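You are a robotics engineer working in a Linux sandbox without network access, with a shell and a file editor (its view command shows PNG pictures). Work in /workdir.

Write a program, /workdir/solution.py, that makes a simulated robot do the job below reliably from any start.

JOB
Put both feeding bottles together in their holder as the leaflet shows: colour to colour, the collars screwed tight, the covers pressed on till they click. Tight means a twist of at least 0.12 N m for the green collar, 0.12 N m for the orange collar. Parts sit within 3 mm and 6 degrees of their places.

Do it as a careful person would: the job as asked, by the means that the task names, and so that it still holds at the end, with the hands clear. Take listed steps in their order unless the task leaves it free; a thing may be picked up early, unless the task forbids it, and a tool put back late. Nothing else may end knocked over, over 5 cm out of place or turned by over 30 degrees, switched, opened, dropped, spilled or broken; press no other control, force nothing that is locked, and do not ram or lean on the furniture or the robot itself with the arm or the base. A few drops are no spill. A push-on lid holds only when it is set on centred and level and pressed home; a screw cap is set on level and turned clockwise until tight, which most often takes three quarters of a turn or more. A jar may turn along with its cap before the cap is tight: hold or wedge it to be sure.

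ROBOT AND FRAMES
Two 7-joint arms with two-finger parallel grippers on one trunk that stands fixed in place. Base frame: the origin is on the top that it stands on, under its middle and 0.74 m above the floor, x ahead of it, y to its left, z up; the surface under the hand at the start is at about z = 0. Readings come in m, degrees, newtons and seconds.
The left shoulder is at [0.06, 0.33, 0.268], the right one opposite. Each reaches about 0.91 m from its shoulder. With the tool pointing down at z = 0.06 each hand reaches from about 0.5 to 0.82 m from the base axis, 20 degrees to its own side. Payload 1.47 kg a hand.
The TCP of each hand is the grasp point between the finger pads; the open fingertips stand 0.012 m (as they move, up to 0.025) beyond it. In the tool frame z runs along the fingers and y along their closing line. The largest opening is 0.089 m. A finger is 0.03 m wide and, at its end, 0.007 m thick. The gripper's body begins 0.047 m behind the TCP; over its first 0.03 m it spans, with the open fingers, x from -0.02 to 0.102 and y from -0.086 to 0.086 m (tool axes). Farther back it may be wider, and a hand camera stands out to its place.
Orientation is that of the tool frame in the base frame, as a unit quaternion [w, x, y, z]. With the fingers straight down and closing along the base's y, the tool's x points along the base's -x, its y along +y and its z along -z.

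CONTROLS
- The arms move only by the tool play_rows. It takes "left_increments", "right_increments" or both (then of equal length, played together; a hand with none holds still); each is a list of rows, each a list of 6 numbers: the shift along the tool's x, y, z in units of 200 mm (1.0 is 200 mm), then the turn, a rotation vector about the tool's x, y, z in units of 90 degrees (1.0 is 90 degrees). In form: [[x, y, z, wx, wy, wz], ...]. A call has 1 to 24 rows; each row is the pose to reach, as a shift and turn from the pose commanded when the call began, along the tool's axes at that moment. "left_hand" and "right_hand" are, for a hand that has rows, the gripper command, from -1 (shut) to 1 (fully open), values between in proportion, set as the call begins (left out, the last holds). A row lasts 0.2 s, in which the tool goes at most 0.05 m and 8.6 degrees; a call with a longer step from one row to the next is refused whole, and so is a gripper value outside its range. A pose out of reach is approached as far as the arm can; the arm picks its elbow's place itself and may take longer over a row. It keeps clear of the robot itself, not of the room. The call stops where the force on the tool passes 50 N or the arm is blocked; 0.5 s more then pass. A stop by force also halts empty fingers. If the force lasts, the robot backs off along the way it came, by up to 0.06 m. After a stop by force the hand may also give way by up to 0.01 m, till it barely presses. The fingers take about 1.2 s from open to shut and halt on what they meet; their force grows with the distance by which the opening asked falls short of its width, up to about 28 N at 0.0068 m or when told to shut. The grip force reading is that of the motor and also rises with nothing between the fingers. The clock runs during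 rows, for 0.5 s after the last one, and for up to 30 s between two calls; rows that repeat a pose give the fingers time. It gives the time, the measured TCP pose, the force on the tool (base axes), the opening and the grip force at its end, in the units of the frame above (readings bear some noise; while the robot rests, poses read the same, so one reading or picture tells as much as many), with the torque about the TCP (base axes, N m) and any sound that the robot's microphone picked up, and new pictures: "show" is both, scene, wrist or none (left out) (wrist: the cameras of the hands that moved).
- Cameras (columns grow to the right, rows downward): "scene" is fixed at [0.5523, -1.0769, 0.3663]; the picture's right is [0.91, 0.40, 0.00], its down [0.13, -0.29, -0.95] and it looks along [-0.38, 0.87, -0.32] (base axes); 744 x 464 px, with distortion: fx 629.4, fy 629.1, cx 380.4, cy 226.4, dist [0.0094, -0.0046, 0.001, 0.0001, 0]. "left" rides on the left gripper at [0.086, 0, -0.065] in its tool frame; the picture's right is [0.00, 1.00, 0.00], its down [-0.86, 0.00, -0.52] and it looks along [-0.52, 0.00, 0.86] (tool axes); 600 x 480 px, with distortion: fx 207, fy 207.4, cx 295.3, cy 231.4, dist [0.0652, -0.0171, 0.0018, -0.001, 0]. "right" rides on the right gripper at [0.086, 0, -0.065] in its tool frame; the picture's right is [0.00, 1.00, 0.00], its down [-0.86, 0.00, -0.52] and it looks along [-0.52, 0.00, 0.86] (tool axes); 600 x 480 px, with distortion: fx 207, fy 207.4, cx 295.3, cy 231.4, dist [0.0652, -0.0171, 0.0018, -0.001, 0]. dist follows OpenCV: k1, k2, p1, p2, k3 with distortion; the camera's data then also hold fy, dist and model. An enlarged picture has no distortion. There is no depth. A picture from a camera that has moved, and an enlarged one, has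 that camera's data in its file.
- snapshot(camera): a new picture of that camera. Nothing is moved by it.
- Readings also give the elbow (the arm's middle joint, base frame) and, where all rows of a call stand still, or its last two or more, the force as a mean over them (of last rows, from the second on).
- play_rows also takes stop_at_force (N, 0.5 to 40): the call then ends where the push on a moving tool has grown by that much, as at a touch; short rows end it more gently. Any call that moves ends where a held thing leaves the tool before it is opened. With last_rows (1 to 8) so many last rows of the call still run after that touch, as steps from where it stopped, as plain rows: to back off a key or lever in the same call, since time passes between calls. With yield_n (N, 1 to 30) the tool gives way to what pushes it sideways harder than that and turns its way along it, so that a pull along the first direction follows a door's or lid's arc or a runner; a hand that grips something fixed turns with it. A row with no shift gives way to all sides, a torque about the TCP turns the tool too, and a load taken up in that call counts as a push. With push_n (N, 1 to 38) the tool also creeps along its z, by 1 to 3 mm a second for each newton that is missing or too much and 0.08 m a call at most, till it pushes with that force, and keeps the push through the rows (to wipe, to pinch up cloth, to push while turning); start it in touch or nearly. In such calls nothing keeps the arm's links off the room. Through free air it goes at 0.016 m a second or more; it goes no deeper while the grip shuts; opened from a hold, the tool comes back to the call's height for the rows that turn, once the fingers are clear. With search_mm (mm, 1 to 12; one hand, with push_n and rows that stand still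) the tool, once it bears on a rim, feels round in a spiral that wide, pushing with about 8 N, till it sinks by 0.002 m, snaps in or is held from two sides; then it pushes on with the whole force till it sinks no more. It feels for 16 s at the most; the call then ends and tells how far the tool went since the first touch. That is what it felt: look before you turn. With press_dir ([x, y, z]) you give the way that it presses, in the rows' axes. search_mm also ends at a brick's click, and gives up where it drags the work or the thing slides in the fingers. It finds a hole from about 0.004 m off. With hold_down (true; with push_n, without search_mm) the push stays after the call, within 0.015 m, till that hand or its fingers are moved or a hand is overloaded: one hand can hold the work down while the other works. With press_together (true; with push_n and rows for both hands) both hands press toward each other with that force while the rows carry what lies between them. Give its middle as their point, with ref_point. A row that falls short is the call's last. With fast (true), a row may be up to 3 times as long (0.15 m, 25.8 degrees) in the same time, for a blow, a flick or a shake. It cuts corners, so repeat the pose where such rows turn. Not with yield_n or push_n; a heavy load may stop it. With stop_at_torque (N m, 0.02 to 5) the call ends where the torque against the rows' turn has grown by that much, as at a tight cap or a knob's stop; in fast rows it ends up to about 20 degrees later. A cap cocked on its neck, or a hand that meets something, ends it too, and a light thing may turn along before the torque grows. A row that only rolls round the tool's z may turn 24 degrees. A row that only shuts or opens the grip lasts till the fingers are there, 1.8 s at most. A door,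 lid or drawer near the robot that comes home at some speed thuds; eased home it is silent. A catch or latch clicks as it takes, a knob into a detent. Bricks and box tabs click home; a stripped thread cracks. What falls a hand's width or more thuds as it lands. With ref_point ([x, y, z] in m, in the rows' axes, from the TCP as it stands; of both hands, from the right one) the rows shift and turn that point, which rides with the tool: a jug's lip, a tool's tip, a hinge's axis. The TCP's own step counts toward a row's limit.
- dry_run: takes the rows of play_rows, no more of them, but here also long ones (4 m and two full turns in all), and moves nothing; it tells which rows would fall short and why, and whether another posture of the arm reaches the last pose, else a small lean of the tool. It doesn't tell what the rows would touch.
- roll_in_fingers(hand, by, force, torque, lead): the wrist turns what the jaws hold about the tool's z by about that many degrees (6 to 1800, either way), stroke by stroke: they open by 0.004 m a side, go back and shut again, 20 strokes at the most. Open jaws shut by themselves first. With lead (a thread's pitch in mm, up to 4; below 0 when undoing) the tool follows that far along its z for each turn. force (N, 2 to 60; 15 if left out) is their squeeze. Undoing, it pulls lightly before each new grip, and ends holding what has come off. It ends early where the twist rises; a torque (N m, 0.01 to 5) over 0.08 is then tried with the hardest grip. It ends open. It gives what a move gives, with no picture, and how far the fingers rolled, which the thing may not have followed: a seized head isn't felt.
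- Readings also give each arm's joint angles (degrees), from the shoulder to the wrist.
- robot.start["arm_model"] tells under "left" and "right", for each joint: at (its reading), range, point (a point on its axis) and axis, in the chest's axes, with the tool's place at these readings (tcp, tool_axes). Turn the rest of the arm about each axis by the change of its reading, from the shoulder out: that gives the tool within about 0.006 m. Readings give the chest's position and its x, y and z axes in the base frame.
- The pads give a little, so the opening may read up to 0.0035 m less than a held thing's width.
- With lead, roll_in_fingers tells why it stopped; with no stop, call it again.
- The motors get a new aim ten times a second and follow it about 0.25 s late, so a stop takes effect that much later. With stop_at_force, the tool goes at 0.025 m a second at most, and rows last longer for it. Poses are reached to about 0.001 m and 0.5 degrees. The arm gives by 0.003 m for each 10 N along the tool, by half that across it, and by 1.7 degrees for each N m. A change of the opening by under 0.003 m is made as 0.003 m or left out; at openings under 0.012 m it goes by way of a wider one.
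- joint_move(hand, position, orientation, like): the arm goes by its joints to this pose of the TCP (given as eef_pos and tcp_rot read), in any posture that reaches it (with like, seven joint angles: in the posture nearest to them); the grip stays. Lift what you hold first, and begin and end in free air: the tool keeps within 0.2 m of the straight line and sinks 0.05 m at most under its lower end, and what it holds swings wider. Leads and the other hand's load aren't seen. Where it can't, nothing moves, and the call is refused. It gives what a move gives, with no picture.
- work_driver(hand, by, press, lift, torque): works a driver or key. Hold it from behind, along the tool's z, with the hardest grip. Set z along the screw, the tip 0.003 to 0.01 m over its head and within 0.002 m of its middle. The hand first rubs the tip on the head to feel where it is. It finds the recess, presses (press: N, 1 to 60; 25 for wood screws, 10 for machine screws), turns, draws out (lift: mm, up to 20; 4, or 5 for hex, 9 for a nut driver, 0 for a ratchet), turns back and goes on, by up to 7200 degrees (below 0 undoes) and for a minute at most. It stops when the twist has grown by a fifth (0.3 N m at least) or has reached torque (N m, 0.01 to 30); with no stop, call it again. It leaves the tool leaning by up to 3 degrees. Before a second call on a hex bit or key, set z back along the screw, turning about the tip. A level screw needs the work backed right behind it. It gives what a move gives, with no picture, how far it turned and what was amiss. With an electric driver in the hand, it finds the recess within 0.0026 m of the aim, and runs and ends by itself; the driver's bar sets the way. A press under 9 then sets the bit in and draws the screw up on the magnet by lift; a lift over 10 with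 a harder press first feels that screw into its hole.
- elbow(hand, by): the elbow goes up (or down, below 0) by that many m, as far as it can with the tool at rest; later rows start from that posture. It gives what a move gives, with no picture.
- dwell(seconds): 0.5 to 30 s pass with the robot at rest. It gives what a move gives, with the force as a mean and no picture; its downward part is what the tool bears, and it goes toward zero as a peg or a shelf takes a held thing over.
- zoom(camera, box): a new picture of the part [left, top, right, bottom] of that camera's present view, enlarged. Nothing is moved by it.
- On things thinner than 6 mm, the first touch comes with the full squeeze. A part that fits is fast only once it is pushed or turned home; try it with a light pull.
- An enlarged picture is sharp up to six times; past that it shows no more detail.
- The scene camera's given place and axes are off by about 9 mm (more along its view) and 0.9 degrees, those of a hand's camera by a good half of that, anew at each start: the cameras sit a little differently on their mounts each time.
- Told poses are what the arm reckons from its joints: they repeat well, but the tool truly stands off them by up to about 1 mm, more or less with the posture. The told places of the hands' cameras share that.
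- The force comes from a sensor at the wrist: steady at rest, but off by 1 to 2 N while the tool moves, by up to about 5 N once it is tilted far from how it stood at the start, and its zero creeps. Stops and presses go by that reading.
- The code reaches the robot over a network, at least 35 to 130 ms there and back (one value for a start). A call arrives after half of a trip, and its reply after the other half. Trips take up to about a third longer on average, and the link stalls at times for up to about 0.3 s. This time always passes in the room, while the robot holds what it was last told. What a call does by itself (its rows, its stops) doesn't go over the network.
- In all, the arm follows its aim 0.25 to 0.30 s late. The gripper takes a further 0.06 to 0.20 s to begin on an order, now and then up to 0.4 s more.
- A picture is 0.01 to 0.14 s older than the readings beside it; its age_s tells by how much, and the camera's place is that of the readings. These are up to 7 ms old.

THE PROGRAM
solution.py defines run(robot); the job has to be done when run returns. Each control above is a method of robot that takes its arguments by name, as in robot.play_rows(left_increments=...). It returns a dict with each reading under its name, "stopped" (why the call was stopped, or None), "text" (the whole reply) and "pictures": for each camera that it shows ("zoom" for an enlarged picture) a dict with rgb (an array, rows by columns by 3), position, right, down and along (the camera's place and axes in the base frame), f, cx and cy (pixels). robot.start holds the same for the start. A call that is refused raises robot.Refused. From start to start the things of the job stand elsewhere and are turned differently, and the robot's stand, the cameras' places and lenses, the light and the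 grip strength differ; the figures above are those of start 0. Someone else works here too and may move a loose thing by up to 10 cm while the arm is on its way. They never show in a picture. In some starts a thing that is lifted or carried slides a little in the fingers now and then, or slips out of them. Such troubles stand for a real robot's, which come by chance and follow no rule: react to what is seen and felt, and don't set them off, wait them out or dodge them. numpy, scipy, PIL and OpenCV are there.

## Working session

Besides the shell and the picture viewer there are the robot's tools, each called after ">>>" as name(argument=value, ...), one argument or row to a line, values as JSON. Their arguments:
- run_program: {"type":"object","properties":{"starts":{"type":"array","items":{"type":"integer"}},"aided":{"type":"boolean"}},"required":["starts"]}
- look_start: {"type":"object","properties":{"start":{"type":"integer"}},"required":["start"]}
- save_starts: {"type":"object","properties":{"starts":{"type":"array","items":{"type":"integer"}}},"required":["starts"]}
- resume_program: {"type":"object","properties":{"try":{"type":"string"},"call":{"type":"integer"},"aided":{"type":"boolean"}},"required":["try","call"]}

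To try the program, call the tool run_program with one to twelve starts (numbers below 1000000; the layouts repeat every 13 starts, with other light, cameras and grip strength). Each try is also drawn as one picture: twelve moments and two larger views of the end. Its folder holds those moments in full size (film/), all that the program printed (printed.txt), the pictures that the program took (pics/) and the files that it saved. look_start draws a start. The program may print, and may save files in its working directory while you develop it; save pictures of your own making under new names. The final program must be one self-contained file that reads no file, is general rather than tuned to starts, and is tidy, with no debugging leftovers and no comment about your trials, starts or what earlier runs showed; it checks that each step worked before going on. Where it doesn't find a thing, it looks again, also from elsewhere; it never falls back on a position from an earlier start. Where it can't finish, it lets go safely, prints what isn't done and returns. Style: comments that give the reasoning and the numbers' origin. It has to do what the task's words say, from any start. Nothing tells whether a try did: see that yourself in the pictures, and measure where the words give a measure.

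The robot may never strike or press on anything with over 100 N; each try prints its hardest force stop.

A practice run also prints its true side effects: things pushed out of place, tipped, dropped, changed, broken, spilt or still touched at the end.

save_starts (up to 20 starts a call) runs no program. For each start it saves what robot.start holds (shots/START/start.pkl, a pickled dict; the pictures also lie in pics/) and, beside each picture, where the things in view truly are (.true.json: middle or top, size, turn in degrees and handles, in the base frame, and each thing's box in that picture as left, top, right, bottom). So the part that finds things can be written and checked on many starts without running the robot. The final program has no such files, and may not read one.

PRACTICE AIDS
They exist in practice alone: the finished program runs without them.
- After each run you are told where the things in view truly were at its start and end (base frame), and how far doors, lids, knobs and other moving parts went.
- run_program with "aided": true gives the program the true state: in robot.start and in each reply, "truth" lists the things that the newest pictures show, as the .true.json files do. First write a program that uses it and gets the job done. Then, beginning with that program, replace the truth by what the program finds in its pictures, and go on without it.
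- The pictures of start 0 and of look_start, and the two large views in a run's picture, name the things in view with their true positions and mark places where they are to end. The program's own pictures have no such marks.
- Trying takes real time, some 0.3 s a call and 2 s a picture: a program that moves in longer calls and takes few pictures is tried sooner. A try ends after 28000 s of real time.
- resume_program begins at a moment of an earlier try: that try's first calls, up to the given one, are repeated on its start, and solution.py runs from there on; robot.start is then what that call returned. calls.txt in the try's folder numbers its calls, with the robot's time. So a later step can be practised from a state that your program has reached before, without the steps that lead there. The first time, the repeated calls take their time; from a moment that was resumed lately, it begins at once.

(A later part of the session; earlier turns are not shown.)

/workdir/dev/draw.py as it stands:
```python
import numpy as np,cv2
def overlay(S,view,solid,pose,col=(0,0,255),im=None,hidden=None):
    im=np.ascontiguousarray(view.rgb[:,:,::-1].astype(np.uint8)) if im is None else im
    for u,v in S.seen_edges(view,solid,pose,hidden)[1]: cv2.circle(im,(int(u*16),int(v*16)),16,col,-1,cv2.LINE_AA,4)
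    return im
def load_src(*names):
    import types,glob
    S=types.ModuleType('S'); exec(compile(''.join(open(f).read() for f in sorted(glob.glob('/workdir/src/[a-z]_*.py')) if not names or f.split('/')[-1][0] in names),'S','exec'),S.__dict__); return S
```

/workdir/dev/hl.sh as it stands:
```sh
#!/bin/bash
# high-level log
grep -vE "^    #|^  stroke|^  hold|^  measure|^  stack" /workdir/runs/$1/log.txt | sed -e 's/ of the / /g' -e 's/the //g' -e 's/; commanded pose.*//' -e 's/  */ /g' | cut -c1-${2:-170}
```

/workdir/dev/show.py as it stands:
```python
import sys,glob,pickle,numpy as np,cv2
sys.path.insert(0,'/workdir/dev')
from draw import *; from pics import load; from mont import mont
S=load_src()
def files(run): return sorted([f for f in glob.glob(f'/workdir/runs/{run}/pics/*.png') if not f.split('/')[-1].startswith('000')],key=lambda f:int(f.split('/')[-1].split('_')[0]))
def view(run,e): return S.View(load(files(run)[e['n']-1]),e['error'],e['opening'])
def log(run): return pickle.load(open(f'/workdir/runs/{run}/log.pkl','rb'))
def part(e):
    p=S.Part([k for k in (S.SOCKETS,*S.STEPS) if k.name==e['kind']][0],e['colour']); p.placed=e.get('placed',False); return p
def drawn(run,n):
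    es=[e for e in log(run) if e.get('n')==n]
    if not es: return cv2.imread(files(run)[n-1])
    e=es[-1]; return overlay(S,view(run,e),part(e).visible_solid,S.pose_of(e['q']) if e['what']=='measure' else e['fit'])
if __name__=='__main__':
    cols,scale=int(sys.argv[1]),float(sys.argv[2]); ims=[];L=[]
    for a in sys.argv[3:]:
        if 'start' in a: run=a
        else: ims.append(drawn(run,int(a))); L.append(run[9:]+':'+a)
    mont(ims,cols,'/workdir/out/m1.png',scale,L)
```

```bash
cd /workdir; dev/hl.sh 026_start47 130 | grep -v "found" | tail -n +91 | head -40; echo; dev/hl.sh 026_start49 130 | grep -v "found" | sed -n 3,70p
```

```text
pick_fallen teat orange bottle #533
 TROUBLE fingers missed teat orange bottle
look_round #539
search_for teat orange bottle #551
 inspect teat orange bottle pics[159, 160] at [ 156. -500. 30.] -> mid [ 166.6 -500. 14.4] tilt 107 to 45 s=0.14 3s true [ 230. -2
 inspect teat orange bottle pics[161, 162] at [412. -84. 110.] -> mid [426. -70.9 102.4] tilt 105 to 63 s=0.28 3s true [ 230. -283
 inspect teat orange bottle pics[163, 164] at [ 12. -248. 160.] -> mid [ 7.6 -250.8 136.7] tilt 150 to 2 s=0.15 4s true [ 230. -28
 inspect teat orange bottle pics[165, 166] at [ 492. -188. 80.] -> mid [ 499.5 -187.1 83.6] tilt 6 to 138 s=0.19 3s true [ 230. -2
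 inspect teat orange bottle pics[167, 168] at [ 311.3 -357.6 135. ] -> mid [ 316.3 -376.2 127.9] tilt 148 to 104 s=0.37 4s true [ 
pick_fallen teat orange bottle #591
 TROUBLE fingers missed teat orange bottle
look_round #597
search_for teat orange bottle #609
 inspect teat orange bottle pics[174, 175] at [ 124. -476. 20.] -> mid [ 142.5 -477.9 17.4] tilt 103 to 45 s=0.15 3s true [ 230. -
 inspect teat orange bottle pics[176, 177] at [ -64. -284. 20.] -> mid [ -49.3 -287.5 16. ] tilt 101 to 45 s=0.17 3s true [ 230. -
 inspect teat orange bottle pics[178, 179] at [ -36. -236. 70.] -> mid [ -30.1 -244.4 71.8] tilt 96 to 123 s=0.10 3s true [ 230. -
 inspect teat orange bottle pics[180, 181] at [ 152. -500. 20.] -> mid [ 163.9 -497.4 14.1] tilt 107 to 45 s=0.16 3s true [ 230. -
 inspect teat orange bottle pics[182, 183] at [ 311.3 -357.6 135. ] -> mid [ 314.3 -362.2 115.2] tilt 105 to -132 s=0.36 3s true [
pick_fallen teat orange bottle #654
 TROUBLE fingers missed teat orange bottle
look_round #660
search_for teat orange bottle #672
 inspect teat orange bottle pics[189, 190] at [ 108. -468. 20.] -> mid [ 109.9 -468. 34. ] tilt 69 to 45 s=0.14 3s true [ 230. -28
 inspect teat orange bottle pics[191, 192] at [ -36. -280. 50.] -> mid [ -27.8 -291.9 49.6] tilt 145 to -127 s=0.13 4s true [ 230.
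 inspect teat orange bottle pics[193, 194] at [ -8. -252. 90.] -> mid [ -8.4 -240.6 105.6] tilt 119 to 71 s=0.15 3s true [ 230. -2
 inspect teat orange bottle pics[195, 196] at [ 188. -468. 120.] -> mid [ 187.7 -463.8 108.1] tilt 112 to 45 s=0.12 3s true [ 230.
 inspect teat orange bottle pics[197, 198] at [ 311.3 -357.6 135. ] -> mid [ 305.6 -345.1 119.1] tilt 137 to -88 s=0.21 4s true [ 
 TROUBLE teat orange bottle is nowhere to be seen
look_round #720
search_for teat orange bottle #732
 inspect teat orange bottle pics[204, 205] at [ 156. -500. 30.] -> mid [ 164.5 -497.9 14.4] tilt 108 to 45 s=0.15 4s true [ 230. -
 inspect teat orange bottle pics[206, 207] at [ 12. -248. 160.] -> mid [ 21. -249.8 164.9] tilt 98 to -149 s=0.13 4s true [ 230. -
 inspect teat orange bottle pics[208, 209] at [412. -84. 110.] -> mid [418.7 -67. 107.8] tilt 109 to 52 s=0.32 3s true [ 230. -283
pick_fallen teat orange bottle #761
 TROUBLE no way to take fallen teat orange bottle
look_round #762
search_for teat orange bottle #774
 inspect teat orange bottle pics[215, 216] at [ 120. -476. 20.] -> mid [ 117.3 -453.6 17. ] tilt 102 to 45 s=0.15 3s true [ 230. -
 inspect teat orange bottle pics[217, 218] at [ -64. -284. 20.] -> mid [ -64.2 -272.3 16.8] tilt 101 to 45 s=0.16 3s true [ 230. -
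 inspect teat orange bottle pics[219, 220] at [ 148. -500. 20.] -> mid [ 165.3 -499.3 15. ] tilt 106 to 45 s=0.17 3s true [ 230. -

pick_standing green bottle #31
put green bottle #61
pick_standing orange bottle #71
put orange bottle #80
pick_standing vent tube green bottle #89
put vent tube green bottle #98
pick_standing vent tube orange bottle #107
TESTDROP vent tube orange bottle share 1.02 at [ 282.8 -343.7 253.5]
 TROUBLE TEST drop
look_round #121
search_for vent tube orange bottle #133
 inspect vent tube orange bottle pics[] at [ 284. -344. 120.] -> mid [ 269. -350. 81.5] tilt 0 to 0 s=0.00 0s true [ 282. -345. 83
 inspect vent tube orange bottle pics[38, 39] at [ 248. -332. 90.] -> mid [ 230.4 -316.6 69.6] tilt 76 to -33 s=0.15 4s true [ 282
 inspect vent tube orange bottle pics[40, 41] at [ 282.1 -343.7 118. ] -> mid [ 281.9 -344.8 83.5] tilt 0 to 134 s=0.64 4s true [ 
pick_standing teat green bottle #145
TESTDROP teat green bottle share 0.29 at [ 104.5 -187.7 178.4]
 TROUBLE TEST drop
look_round #159
search_for teat green bottle #171
 inspect teat green bottle pics[50, 51] at [ 184. -384. 10.] -> mid [ 187.6 -372.3 11.6] tilt 109 to 84 s=0.74 3s true [ 188. -372
pick_fallen teat green bottle #177
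set_down teat green bottle #185
 inspect teat green bottle pics[52, 53] at [ 205. -501.4 13.7] -> mid [ 206.9 -493.1 12. ] tilt 109 to 71 s=0.70 3s true [ 208. -4
pick_fallen teat green bottle #201
set_down teat green bottle #206
 TROUBLE part slipped out fingers
look_round #210
search_for teat green bottle #222
 inspect teat green bottle pics[59, 60] at [ -44. -284. 50.] -> mid [ -37.2 -283.6 40.8] tilt 109 to -77 s=0.11 4s true [ 178. -48
 inspect teat green bottle pics[61, 62] at [ -4. -252. 100.] -> mid [ -9.9 -258.5 101.9] tilt 163 to 20 s=0.19 4s true [ 178. -486
 inspect teat green bottle pics[63, 64] at [ 204. -508. 90.] -> mid [ 201.8 -499.4 77. ] tilt 70 to -72 s=0.14 4s true [ 178. -486
 inspect teat green bottle pics[65, 66] at [ 180. -480. 10.] -> mid [ 177.1 -486.3 11.3] tilt 109 to 32 s=0.60 3s true [ 178. -486
pick_fallen teat green bottle #259
set_down teat green bottle #264
 inspect teat green bottle pics[67, 68] at [ 208.2 -498.1 24.1] -> mid [ 208.9 -506.3 20.8] tilt 1 to 153 s=0.71 4s true [ 210. -5
pick_standing teat green bottle #276
put teat green bottle #285
pick_standing teat orange bottle #294
put teat orange bottle #303
pick_standing green collar #312
TESTDROP green collar share 1.03 at [ 217.2 -254.9 223.3]
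 TROUBLE TEST drop
look_round #326
search_for green collar #338
 inspect green collar pics[] at [ 196. -264. 90.] -> mid [ 181. -270. 86.8] tilt 0 to 0 s=0.00 0s true [ 215. -257. 127.] tilt 0
 inspect green collar pics[89, 90] at [ 232. -268. 130.] -> mid [ 215.4 -257.7 125.6] tilt 17 to -37 s=0.44 4s true [ 215. -257. 1
pick_fallen green collar #344
set_down green collar #349
 TROUBLE arm did not arrive (stopped in row 15 (right hand): force on tool passed its limit at 50 N (readings are from after stop)
set_down green collar #352
 TROUBLE arm did not arrive (stopped in row 6 (right hand): force on tool passed its limit at 56 N (readings are from after stop)
look_round #355
set_down green collar #367
 TROUBLE arm did not arrive (stopped in row 12 (right hand): force on tool passed its limit at 53 N (readings are from after stop)
look_round #373
set_down green collar #385
 inspect green collar pics[101, 102] at [ 37.2 -111.4 18. ] -> mid [ 20.5 -112.3 11.7] tilt 1 to -98 s=0.66 3s true [ 22. -114. 11
pick_standing green collar #400
 TROUBLE fingers missed green collar
look_round #412
search_for green collar #424
 inspect green collar pics[110] at [-16. -96. 10.] -> mid [ -6.2 -102.5 12. ] tilt 1 to -120 s=0.68 1s true [ -5. -104. 11.] tilt 
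pick_standing green collar #439
 TROUBLE no way to take green collar
look_round #587
search_for green collar #599
 inspect green collar pics[116] at [ 4. -96. 10.] -> mid [ -6.6 -102.6 11.6] tilt 1 to -39 s=0.67 1s true [ -5. -104. 11.] tilt 0
pick_standing green collar #614
```

```bash
cd /workdir; dev/hl.sh 026_start43 130 | grep -v "found" | sed -n 3,80p | grep -v "^pick_st\|^put\|^look_r"; echo; dev/hl.sh 026_start50 130 | grep -v "found" | grep -v "^pick_st\|^put\|^look_r" | sed -n 2,12p; echo;  dev/hl.sh 026_start51 130 | grep -v "found" | grep -v "^look_r"| sed -n 2,55p
```

```text
TESTDROP vent tube green bottle share 0.19 at [ 321. -194. 225.5]
 TROUBLE TEST drop
search_for vent tube green bottle #104
 inspect vent tube green bottle pics[32, 33] at [ 324. -196. 100.] -> mid [ 321.2 -193.5 58.5] tilt 0 to 15 s=0.48 4s true [ 322. 
TESTDROP teat green bottle share 1.11 at [ 219.8 -240.1 207.8]
 TROUBLE TEST drop
search_for teat green bottle #172
 inspect teat green bottle pics[54, 55] at [ 120. -476. 20.] -> mid [ 120.6 -456.3 16.8] tilt 102 to 45 s=0.14 4s true [ 260. -461
 inspect teat green bottle pics[56, 57] at [ -64. -284. 20.] -> mid [ -51.4 -283.5 17.2] tilt 102 to 45 s=0.17 3s true [ 219. -242
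 inspect teat green bottle pics[58, 59] at [ -32. -240. 70.] -> mid [ -20.7 -250.8 78.5] tilt 3 to 153 s=0.14 4s true [ 219. -242.
 inspect teat green bottle pics[60, 61] at [ 148. -500. 20.] -> mid [ 164.4 -497.6 14.2] tilt 107 to 45 s=0.17 3s true [ 260. -461
 inspect teat green bottle pics[62, 63] at [ 218.1 -241. 135. ] -> mid [ 218.5 -241.2 143.5] tilt 0 to -99 s=0.70 4s true [ 219. -
screw green collar #262
TESTDROP orange collar share 0.92 at [ 280.3 -332.4 220.5]
 TROUBLE TEST drop
search_for orange collar #314
 inspect orange collar pics[86, 87] at [ 120. -476. 20.] -> mid [ 109.1 -471.2 23.8] tilt 70 to 45 s=0.29 3s true [ 283. -333. 132
 inspect orange collar pics[88, 89] at [ -64. -284. 20.] -> mid [ -48.8 -294. 25.8] tilt 102 to 45 s=0.27 4s true [ 219. -241. 121
 inspect orange collar pics[90, 91] at [ -32. -240. 70.] -> mid [ -33.2 -242.2 77.5] tilt 106 to -116 s=0.09 4s true [ 219. -241. 
 inspect orange collar pics[92, 93] at [ 148. -500. 20.] -> mid [ 145.2 -488.8 15. ] tilt 106 to 45 s=0.31 3s true [ 283. -333. 13
pick_fallen orange collar #351
 TROUBLE fingers missed orange collar
search_for orange collar #369
 inspect orange collar pics[99, 100] at [ 112. -464. 20.] -> mid [ 104.5 -467.6 25. ] tilt 69 to 45 s=0.29 3s true [ 283. -333. 13
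 inspect orange collar pics[101, 102] at [ -44. -292. 40.] -> mid [ -48.8 -294.1 24.8] tilt 78 to -135 s=0.25 4s true [ 219. -241.
 inspect orange collar pics[103, 104] at [ -8. -252. 90.] -> mid [ -8.6 -266.5 92.2] tilt 103 to 113 s=0.12 3s true [ 219. -241. 1
 inspect orange collar pics[105, 106] at [ 188. -436. 130.] -> mid [ 194.3 -439.1 149. ] tilt 116 to 45 s=0.29 3s true [ 283. -333
 inspect orange collar pics[107, 108] at [ 280.7 -332.3 126. ] -> mid [ 282.5 -332.4 132.3] tilt 16 to -16 s=0.66 4s true [ 283. -
pick_fallen orange collar #412
set_down orange collar #417
 inspect orange collar pics[109, 110] at [ 314.7 -489.5 16.6] -> mid [ 314.5 -490.4 10.7] tilt 0 to 168 s=0.71 3s true [ 315. -491
screw orange collar #446
 TROUBLE part slipped out fingers
 TROUBLE green cover is not in fingers as it was
search_for green cover #514
 inspect green cover pics[134, 135] at [ 216. -140. 10.] -> mid [ 231.6 -142.7 20.7] tilt 107 to 132 s=0.45 2s true [ 232. -143. 2
pick_fallen green cover #520
set_down green cover #525
 inspect green cover pics[136, 137] at [ 128.7 -120.2 29.6] -> mid [ 129.2 -109.9 23. ] tilt 0 to -160 s=0.62 3s true [ 129. -110.
press green cover #555
TESTDROP orange cover share 1.01 at [ 281.1 -331. 221.1]
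 TROUBLE TEST drop
search_for orange cover #589
 inspect orange cover pics[154, 155] at [ 120. -476. 20.] -> mid [ 126.6 -470.4 23.3] tilt 110 to -135 s=0.21 3s true [ 282. -332.
 inspect orange cover pics[156, 157] at [ -68. -288. 20.] -> mid [ -62.3 -282.8 33.8] tilt 103 to -135 s=0.19 2s true [ 220. -241.
 inspect orange cover pics[158, 159] at [ -36. -236. 70.] -> mid [ -27.2 -225. 86.5] tilt 145 to -11 s=0.15 3s true [ 220. -241. 1
 inspect orange cover pics[160, 161] at [ 28. -224. 130.] -> mid [ 42.7 -211.2 141.9] tilt 68 to 34 s=0.10 3s true [ 220. -241. 14
 inspect orange cover pics[162, 163] at [ 281.6 -331.5 149. ] -> mid [ 282. -331.3 149.8] tilt 0 to -90 s=0.54 3s true [ 282. -332

TESTDROP vent tube orange bottle share 0.25 at [ 349.2 -190.2 225.3]
 TROUBLE TEST drop
search_for vent tube orange bottle #119
 inspect vent tube orange bottle pics[38, 39] at [ 264. -248. 20.] -> mid [ 295.3 -228.2 20.4] tilt 81 to -140 s=0.52 3s true [ 29
pick_fallen vent tube orange bottle #125
 TROUBLE no way to take fallen vent tube orange bottle
search_for vent tube orange bottle #138
 inspect vent tube orange bottle pics[45, 46] at [ 268. -252. 20.] -> mid [ 295.4 -228.5 21.6] tilt 81 to -140 s=0.50 3s true [ 29
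pick_fallen vent tube orange bottle #144
 TROUBLE no way to take fallen vent tube orange bottle
search_for vent tube orange bottle #157

pick_standing green bottle #32
put green bottle #41
pick_standing orange bottle #51
TESTDROP orange bottle share 0.90 at [ 337.7 -473.4 178. ]
 TROUBLE TEST drop
search_for orange bottle #77
 inspect orange bottle pics[26, 27] at [ 120. -476. 20.] -> mid [ 146.3 -459.2 39. ] tilt 109 to -135 s=0.10 4s true [ 326. -480. 
 inspect orange bottle pics[] at [-104. 112. 20.] -> mid [-119. 106. 61.1] tilt 0 to 0 s=0.00 0s true [ 308. -367. 64.] tilt 0
 inspect orange bottle pics[] at [-132. 56. 50.] -> mid [-147. 50. 91.1] tilt 0 to 0 s=0.00 0s true [ 308. -367. 64.] tilt 0
 inspect orange bottle pics[28, 29] at [ 148. -500. 30.] -> mid [ 169.8 -472.5 46.8] tilt 108 to -135 s=0.16 5s true [ 326. -480. 
 inspect orange bottle pics[30, 31] at [ 337.5 -473.1 86. ] -> mid [ 326.7 -479.5 73.7] tilt 13 to -144 s=0.61 8s true [ 326. -480
pick_fallen orange bottle #139
set_down orange bottle #144
 inspect orange bottle pics[32, 33] at [ 314.5 -611.6 78. ] -> mid [ 314.5 -610.1 55.8] tilt 0 to -135 s=0.62 8s true [ 314. -611.
pick_standing orange bottle #155
put orange bottle #164
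 TROUBLE socket orange bottle is not where it was
put orange bottle #180
 TROUBLE socket orange bottle is not where it was
put orange bottle #196
pick_standing vent tube green bottle #206
TESTDROP vent tube green bottle share 1.17 at [ 338.5 -398.8 253.3]
 TROUBLE TEST drop
search_for vent tube green bottle #232
 inspect vent tube green bottle pics[] at [ 340. -400. 120.] -> mid [ 325. -406. 81.5] tilt 0 to 0 s=0.00 0s true [ 337. -401. 83.
 inspect vent tube green bottle pics[60, 61] at [ 324. -432. 100.] -> mid [ 330.8 -451.2 105.9] tilt 112 to 120 s=0.14 4s true [ 3
 inspect vent tube green bottle pics[62, 63] at [ 356. -368. 150.] -> mid [ 366.3 -360.3 162.3] tilt 170 to -144 s=0.16 4s true [ 
 inspect vent tube green bottle pics[64, 65] at [ 304. -396. 100.] -> mid [ 304.3 -434.6 137. ] tilt 134 to 106 s=0.13 4s true [ 3
 inspect vent tube green bottle pics[66, 67] at [ 337.8 -399.3 118. ] -> mid [ 337.8 -399.6 83.9] tilt 1 to -111 s=0.66 3s true [ 
pick_standing vent tube orange bottle #256
put vent tube orange bottle #265
pick_standing teat green bottle #274
put teat green bottle #283
pick_standing teat orange bottle #292
TESTDROP teat orange bottle share 0.83 at [ 374.7 -505.9 210.6]
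 TROUBLE TEST drop
search_for teat orange bottle #318
 inspect teat orange bottle pics[88, 89] at [ 120. -476. 20.] -> mid [ 124.8 -458.6 16.2] tilt 103 to 45 s=0.15 4s true [ 337. -40
 inspect teat orange bottle pics[90, 91] at [ 452. -604. 10.] -> mid [ 450.9 -595.5 10.9] tilt 108 to 85 s=0.66 3s true [ 450. -59
pick_fallen teat orange bottle #330
set_down teat orange bottle #335
 inspect teat orange bottle pics[92, 93] at [ 341.2 -645.7 24. ] -> mid [ 344.8 -654.6 20.8] tilt 0 to -50 s=0.74 4s true [ 344. -
pick_standing teat orange bottle #346
put teat orange bottle #355
pick_standing green collar #364
put green collar #373
 TROUBLE part slipped out fingers
search_for green collar #389
 inspect green collar pics[108, 109] at [ 108. -148. 10.] -> mid [ 121. -153.2 10.8] tilt 0 to -88 s=0.65 2s true [ 120. -153. 11.
pick_standing green collar #395
put green collar #404
screw green collar #413
pick_standing orange collar #439
TESTDROP orange collar share 0.28 at [ 433.1 -668.1 163.4]
```

```bash
cd /workdir; for r in 43 49 51; do grep -B3 -A1 " DROP at" runs/026_start$r/log.txt | grep -v "dry:" | cut -c1-150; done; grep -h "hold pic" runs/026*/log.txt | awk '{split($3,a,"="); if (a[2]>1.0||a[2]<-1.0) print}' | cut -c1-170; dev/hl.sh 026_start51 130 | grep -v "found" | grep -v "^look_r"| sed -n 56,72p; grep -n "found\|socket" runs/026_start51/log.txt | sed -n 3,14p | cut -c1-150; grep -B12 "is not in the fingers" runs/026_start43/log.txt | grep -v dry | cut -c1-170
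```

```text
  measure green cover pic120 moved=[-0.3  1.2] score=0.53 err=[-0.3  2.   0. ] tilt=0
    #480 t=639.2 [1, 0.02] p=[112.6 -13.7  26.7] tw=-0 ln=0.3 F=[-0.6, -0.3, -0.2] T=-0.02 w=44.0 g=19.2  
put green cover #481
    #483 t=640.3 DROP at p=[112.1 -14.1  45.2] w=46.4 heard=None
  TROUBLE the part slipped out of the fingers
    #205 t=247.1 [9, 6] p=[ 206.3 -501.2   31.4] tw=-74 ln=36.0 F=[-2.6, -1.3, 0.6] T=0.14 w=48.9 g=0.1  
    #206 t=248.3 [1, -0.29] p=[ 206.3 -501.2   31.4] tw=-74 ln=36.0 F=[-2.4, -1.3, 0.7] T=0.14 w=30.9 g=9.4  
set_down teat of the green bottle #206
    #208 t=249.6 DROP at p=[ 205.9 -501.3   50.8] w=32.4 heard=None
  TROUBLE the part slipped out of the fingers
  measure green collar pic101 moved=[ 0.3 -0. ] score=0.56 err=[0.4 0.5 0. ] tilt=0
    #372 t=475.9 [1, -1.0] p=[  40.4 -216.3   30.6] tw=-0 ln=25.8 F=[-0.1, -0.2, 0.5] T=0.0 w=46.7 g=27.2  
put green collar #373
    #375 t=479.3 DROP at p=[ 169.2 -162.2  193. ] w=19.2 heard=thud
  TROUBLE the part slipped out of the fingers
  hold pic22 slide=4.0 s=0.65 free=[ 0.2 -0.4 -4.3] [-0.4 -0.1  0. ] s=0.65 exact=True  true-mine middle (tool) [-0.2 -0.1  0.8] tilt 0
  hold pic148 slide=7.2 s=0.58 free=[ 0.7 -0.  -6.9] [-0.2 -0.3 -0. ] s=0.60 exact=True  true-mine middle (tool) [-0.1  0.4 -0.5] tilt 0
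 TROUBLE TEST drop
search_for orange collar #465
 inspect orange collar pics[126, 127] at [ 120. -476. 20.] -> mid [ 127.7 -471.7 16.1] tilt 103 to 45 s=0.30 3s true [ 337. -399. 
pick_fallen orange collar #471
 TROUBLE fingers missed orange collar
search_for orange collar #493
 inspect orange collar pics[133, 134] at [ 124. -476. 20.] -> mid [ 129.9 -475.3 11.7] tilt 76 to -135 s=0.27 3s true [ 337. -399.
 inspect orange collar pics[135, 136] at [ -44. -284. 40.] -> mid [ -56. -278.7 40.7] tilt 76 to -135 s=0.28 4s true [ 337. -399. 
 inspect orange collar pics[] at [-56. 100. 60.] -> mid [-71. 94. 56.8] tilt 0 to 0 s=0.00 0s true [ 337. -399. 121.] tilt 0
 inspect orange collar pics[137, 138] at [ -8. -252. 90.] -> mid [ -1.5 -252.6 88.2] tilt 126 to 75 s=0.12 4s true [ 337. -399. 12
 inspect orange collar pics[139, 140] at [ 371.1 -503.4 126. ] -> mid [ 370.2 -501.5 92.2] tilt 10 to 135 s=0.66 4s true [ 337. -3
pick_fallen orange collar #552
set_down orange collar #557
 TROUBLE arm did not arrive (out of reach)
set_down orange collar #572
 TROUBLE arm did not arrive (out of reach)
set_down orange collar #591
29:  stack socket of the green bottle pic15 moved=[ 0.1 -0.5] scores=[0.68, 0.68] top=[-0.  0.] err=[0.6 0.8 0. ] tilt=0
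58:  found ['socg [308, -367]', 'soco [337, -473]', 'veng [463, -275]', 'veno [487, -340]', 'teag [360, -247]', 'teao [428, -535]', 'colg [41, -220]',
137:  TROUBLE the socket of the orange bottle is not where it was
138:  stack socket of the orange bottle pic37 moved=[-2.5  8.6] scores=[0.11] top= err=[-35.   40.8   0. ] tilt=0
148:  found ['socg [308, -367]', 'soco [337, -473]', 'veng [463, -275]', 'veno [487, -340]', 'teag [360, -247]', 'teao [428, -535]', 'colo [445, -712]
151:  TROUBLE the socket of the orange bottle is not where it was
152:  stack socket of the orange bottle pic43 moved=[-2.   7.7] scores=[0.08] top= err=[-34.6  39.9   0. ] tilt=0
162:  found ['socg [338, -399]', 'soco [371, -504]', 'veng [463, -275]', 'veno [487, -340]', 'teag [360, -247]', 'teao [428, -535]', 'colo [445, -712]
166:  stack socket of the orange bottle pic49 moved=[-0.5  0.2] scores=[0.68, 0.68] top=[0. 0.] err=[0.6 1.1 0. ] tilt=0
194:  found ['socg [338, -399]', 'soco [371, -504]', 'veno [487, -340]', 'teag [360, -247]', 'teao [428, -535]', 'colg [41, -220]', 'colo [445, -712]'
262:  found ['socg [338, -400]', 'soco [371, -503]', 'colg [41, -220]', 'colo [445, -712]', 'covg [170, -253]', 'covo [577, -546]'] missing ['teat of 
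319:  found ['socg [338, -400]', 'soco [371, -503]', 'colo [445, -712]', 'covg [170, -253]', 'covo [577, -546]'] missing ['green collar']
look_round  #484
    #485 t=644.4 [7] p=[111.3 -15.  339.9] tw=-0 ln=0.4 F=[-0.4, -0.3, -0.1] T=-0.02 w=46.4 g=2.7  
    #486 t=648.1 [] p=[ 386.6 -482.1  360.8] tw=0 ln=0.2 F=[-0.3, 0.0, 0.2] T=-0.02 w=46.4 g=2.5  
    #487 t=650.0 [6] p=[ 390.8 -562.5  299.5] tw=-0 ln=0.3 F=[-0.4, 0.0, 0.1] T=-0.02 w=46.4 g=3.0  
    #489 t=652.5 [9] p=[ 384.  -301.2  300.1] tw=-0 ln=0.3 F=[-0.4, -0.1, 0.2] T=-0.02 w=46.4 g=2.1  
    #491 t=654.9 [8] p=[ 276.2 -114.2  299.7] tw=-0 ln=0.2 F=[-0.6, 0.4, 0.1] T=-0.02 w=46.4 g=2.5  
    #493 t=657.3 [8] p=[102.8 -89.4 241. ] tw=0 ln=0.3 F=[-0.5, 0.3, 0.2] T=-0.01 w=45.2 g=0.1 ['heard: thud'] thud
    #495 t=659.8 [8] p=[ -53.3 -135.8  221.1] tw=-0 ln=0.3 F=[0.0, -0.2, 0.2] T=-0.02 w=45.2 g=0.0  
  found ['socg [219, -241]', 'soco [282, -332]', 'covo [445, -427]'] missing ['green cover']
put green cover #496
    #498 t=665.3 [16] p=[ 219.  -242.2  219.8] tw=0 ln=0.6 F=[-0.3, -0.1, 0.0] T=-0.03 w=45.6 g=0.1  
  stack green collar pic127 moved=[0.1 0.3] scores=[0.64, 0.53] top=[0.1 0. ] err=[-0.1  0.4  0. ] tilt=0
  TROUBLE the green cover is not in the fingers as it was
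```

```bash
cd /workdir; grep -n "found" runs/026_start51/log.txt | sed -n 2,4p | cut -c1-260; sed -n 100,137p runs/026_start51/log.txt | grep -v dry | cut -c1-170; ls runs/026_start51 runs/026_start51/film
```

```text
18:  found ['socg [307, -367]', 'soco [337, -473]', 'botg [336, -161]', 'boto [508, -485]', 'veng [463, -275]', 'veno [487, -340]', 'teag [360, -247]', 'teao [428, -535]', 'colg [41, -220]', 'colo [464, -622]', 'covg [169, -253]', 'covo [570, -541]'] missing [
58:  found ['socg [308, -367]', 'soco [337, -473]', 'veng [463, -275]', 'veno [487, -340]', 'teag [360, -247]', 'teao [428, -535]', 'colg [41, -220]', 'colo [445, -712]', 'covg [169, -253]', 'covo [577, -546]'] missing ['orange bottle']
148:  found ['socg [308, -367]', 'soco [337, -473]', 'veng [463, -275]', 'veno [487, -340]', 'teag [360, -247]', 'teao [428, -535]', 'colo [445, -712]', 'covo [577, -546]'] missing ['orange bottle', 'green collar', 'green cover']
  inspect orange bottle pics[] at [-132.   56.   50.] -> mid [-147.    50.    91.1] tilt 0 to 0 s=0.00 0s true [ 308. -367.   64.] tilt 0
    #129 t=138.2 [11, 1.0] p=[ 151.8 -507.7  199.7] tw=70 ln=0.2 F=[-0.4, -0.4, 0.7] T=-0.01 w=88.7 g=0.1  
    #132 t=141.2 [11, 1.0] p=[ 152.  -507.7  200.6] tw=-70 ln=0.3 F=[-0.3, -0.5, 0.1] T=-0.01 w=88.7 g=0.2  
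  inspect orange bottle pics[28, 29] at [ 148. -500.   30.] -> mid [ 169.8 -472.5   46.8] tilt 108 to -135 s=0.16 5s true [ 326. -480.   73.] tilt 13
    #135 t=149.9 [13, 1.0] p=[ 337.5 -472.2  245. ] tw=70 ln=0.4 F=[-0.5, -0.5, 0.8] T=0.0 w=88.7 g=0.2  
    #138 t=152.9 [11, 1.0] p=[ 337.5 -472.9  246.6] tw=-70 ln=0.2 F=[-0.4, -0.2, 0.7] T=-0.01 w=88.7 g=0.1  
  inspect orange bottle pics[30, 31] at [ 337.5 -473.1   86. ] -> mid [ 326.7 -479.5   73.7] tilt 13 to -144 s=0.61 8s true [ 326. -480.   73.] tilt 13
pick_fallen orange bottle #139
    #141 t=164.3 [11, 0.49] p=[ 323.4 -482.2  197.7] tw=66 ln=0.2 F=[-0.2, -0.6, 0.6] T=0.0 w=66.0 g=0.0  
    #142 t=165.6 [3] p=[ 322.8 -482.2  155.3] tw=66 ln=0.3 F=[-0.2, -0.4, 0.1] T=-0.01 w=66.0 g=0.1  
    #143 t=168.6 [12, 6] p=[ 323.1 -482.3   98.8] tw=65 ln=0.3 F=[-0.2, -0.4, 0.8] T=0.0 w=66.0 g=0.1  
    #144 t=170.5 [1, -1.0] p=[ 323.1 -482.2   98.6] tw=65 ln=0.3 F=[0.0, -0.5, 0.8] T=0.02 w=52.0 g=26.8  
set_down orange bottle #144
    #146 t=175.9 [21] p=[ 314.6 -614.1  141.6] tw=-0 ln=12.8 F=[-0.2, -0.3, 0.4] T=-0.01 w=52.0 g=27.3  
    #147 t=179.4 [13, 4] p=[ 315.1 -612.5   81.6] tw=-0 ln=12.7 F=[-0.1, -0.6, 1.0] T=-0.01 w=52.0 g=27.6 ['stopped in row 13 (right hand): the force on the tool changed 
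    #148 t=180.6 [1, 0.71] p=[ 315.2 -612.6   81.5] tw=-0 ln=13.4 F=[-0.5, -0.2, 0.4] T=-0.02 w=76.0 g=0.1  
    #149 t=182.1 [4] p=[ 314.3 -611.8  181.8] tw=-0 ln=12.8 F=[0.0, -0.2, 0.4] T=-0.01 w=76.0 g=0.1  
    #151 t=183.9 [6, 1.0] p=[ 314.9 -612.1  237.1] tw=70 ln=0.2 F=[-0.1, -0.1, 0.1] T=-0.01 w=88.7 g=0.1  
    #154 t=186.9 [11, 1.0] p=[ 314.4 -611.7  238.5] tw=-70 ln=0.4 F=[0.0, -0.3, 0.4] T=0.0 w=88.7 g=0.0  
  inspect orange bottle pics[32, 33] at [ 314.5 -611.6   78. ] -> mid [ 314.5 -610.1   55.8] tilt 0 to -135 s=0.62 8s true [ 314. -611.   56.] tilt 0
pick_standing orange bottle #155
    #158 t=197.1 [6, 0.62] p=[ 314.6 -610.   164.3] tw=0 ln=0.4 F=[-0.1, -0.6, 0.6] T=0.0 w=72.0 g=0.0  
  measure orange bottle pic34 moved=[-0.1 -0.1] score=0.65 err=[0.3 0.8 0. ] tilt=0
    #160 t=198.3 [2] p=[ 314.4 -609.9  144.5] tw=-0 ln=0.2 F=[-0.4, -0.6, 0.7] T=0.0 w=72.0 g=0.0  
    #161 t=201.7 [14, 6] p=[ 314.  -611.    78.4] tw=0 ln=0.3 F=[-0.6, -0.4, 0.5] T=-0.01 w=72.0 g=0.0  
  measure orange bottle pic35 moved=[ 0.1 -0.2] score=0.66 err=[0.4 0.6 0. ] tilt=0
    #163 t=203.8 [1, -1.0] p=[ 314.  -611.    78.7] tw=0 ln=0.4 F=[-0.6, -0.4, 0.7] T=-0.01 w=52.0 g=27.6  
put orange bottle #164
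    #166 t=207.0 [11] p=[ 338.7 -472.9  178.3] tw=-0 ln=0.2 F=[0.0, -0.6, -0.1] T=0.0 w=52.0 g=27.5  
  TROUBLE the socket of the orange bottle is not where it was
runs/026_start51:
calls.txt
film
film.png
log.pkl
log.txt
pics
printed.txt
solution.py
states.pkl

runs/026_start51/film:
00_0s.png
01_28s.png
02_85s.png
03_111s.png
04_162s.png
05_207s.png
06_291s.png
07_366s.png
08_506s.png
09_628s.png
10_815s.png
11_904s.png
```

```bash
cd /workdir; python3 dev/show.py 4 0.62 026_start49 89 90 026_start50 38 39 026_start43 107 108 026_start51 30 31 026_start47 135 136 026_start51 139 140; sed -n '/pick_fallen green collar #344/,/TROUBLE/p' runs/026_start49/log.txt | cut -c1-150
```

```text
pick_fallen green collar #344
    #346 t=424.4 [2, 0.36] p=[ 217.  -258.2  234.9] tw=-62 ln=0.2 F=[-0.1, 0.2, -0.2] T=0.01 w=60.9 g=0.0  
    #347 t=425.7 [3] p=[ 216.  -258.8  187.8] tw=-62 ln=0.1 F=[-0.2, -0.2, -0.4] T=0.01 w=60.9 g=0.0  
    #348 t=428.5 [11, 6] p=[ 216.1 -258.1  135.6] tw=-62 ln=0.1 F=[-0.1, 0.0, -0.1] T=0.01 w=60.9 g=0.0  
    #349 t=430.4 [1, -1.0] p=[ 216.3 -258.5  135.7] tw=-62 ln=0.4 F=[0.3, -0.8, 0.1] T=0.01 w=45.6 g=27.7  
set_down green collar #349
    #351 t=435.4 [15] p=[ 204.6 -103.   112.4] tw=-61 ln=17.6 F=[0.4, -0.3, -0.6] T=0.03 w=45.3 g=27.8 ['stops so far: 1, the hardest at 50 N', 'stopp
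  TROUBLE the arm did not arrive (stopped in row 15 (right hand): the force on the tool passed its limit at 50 N (the readings are from after the stop
```

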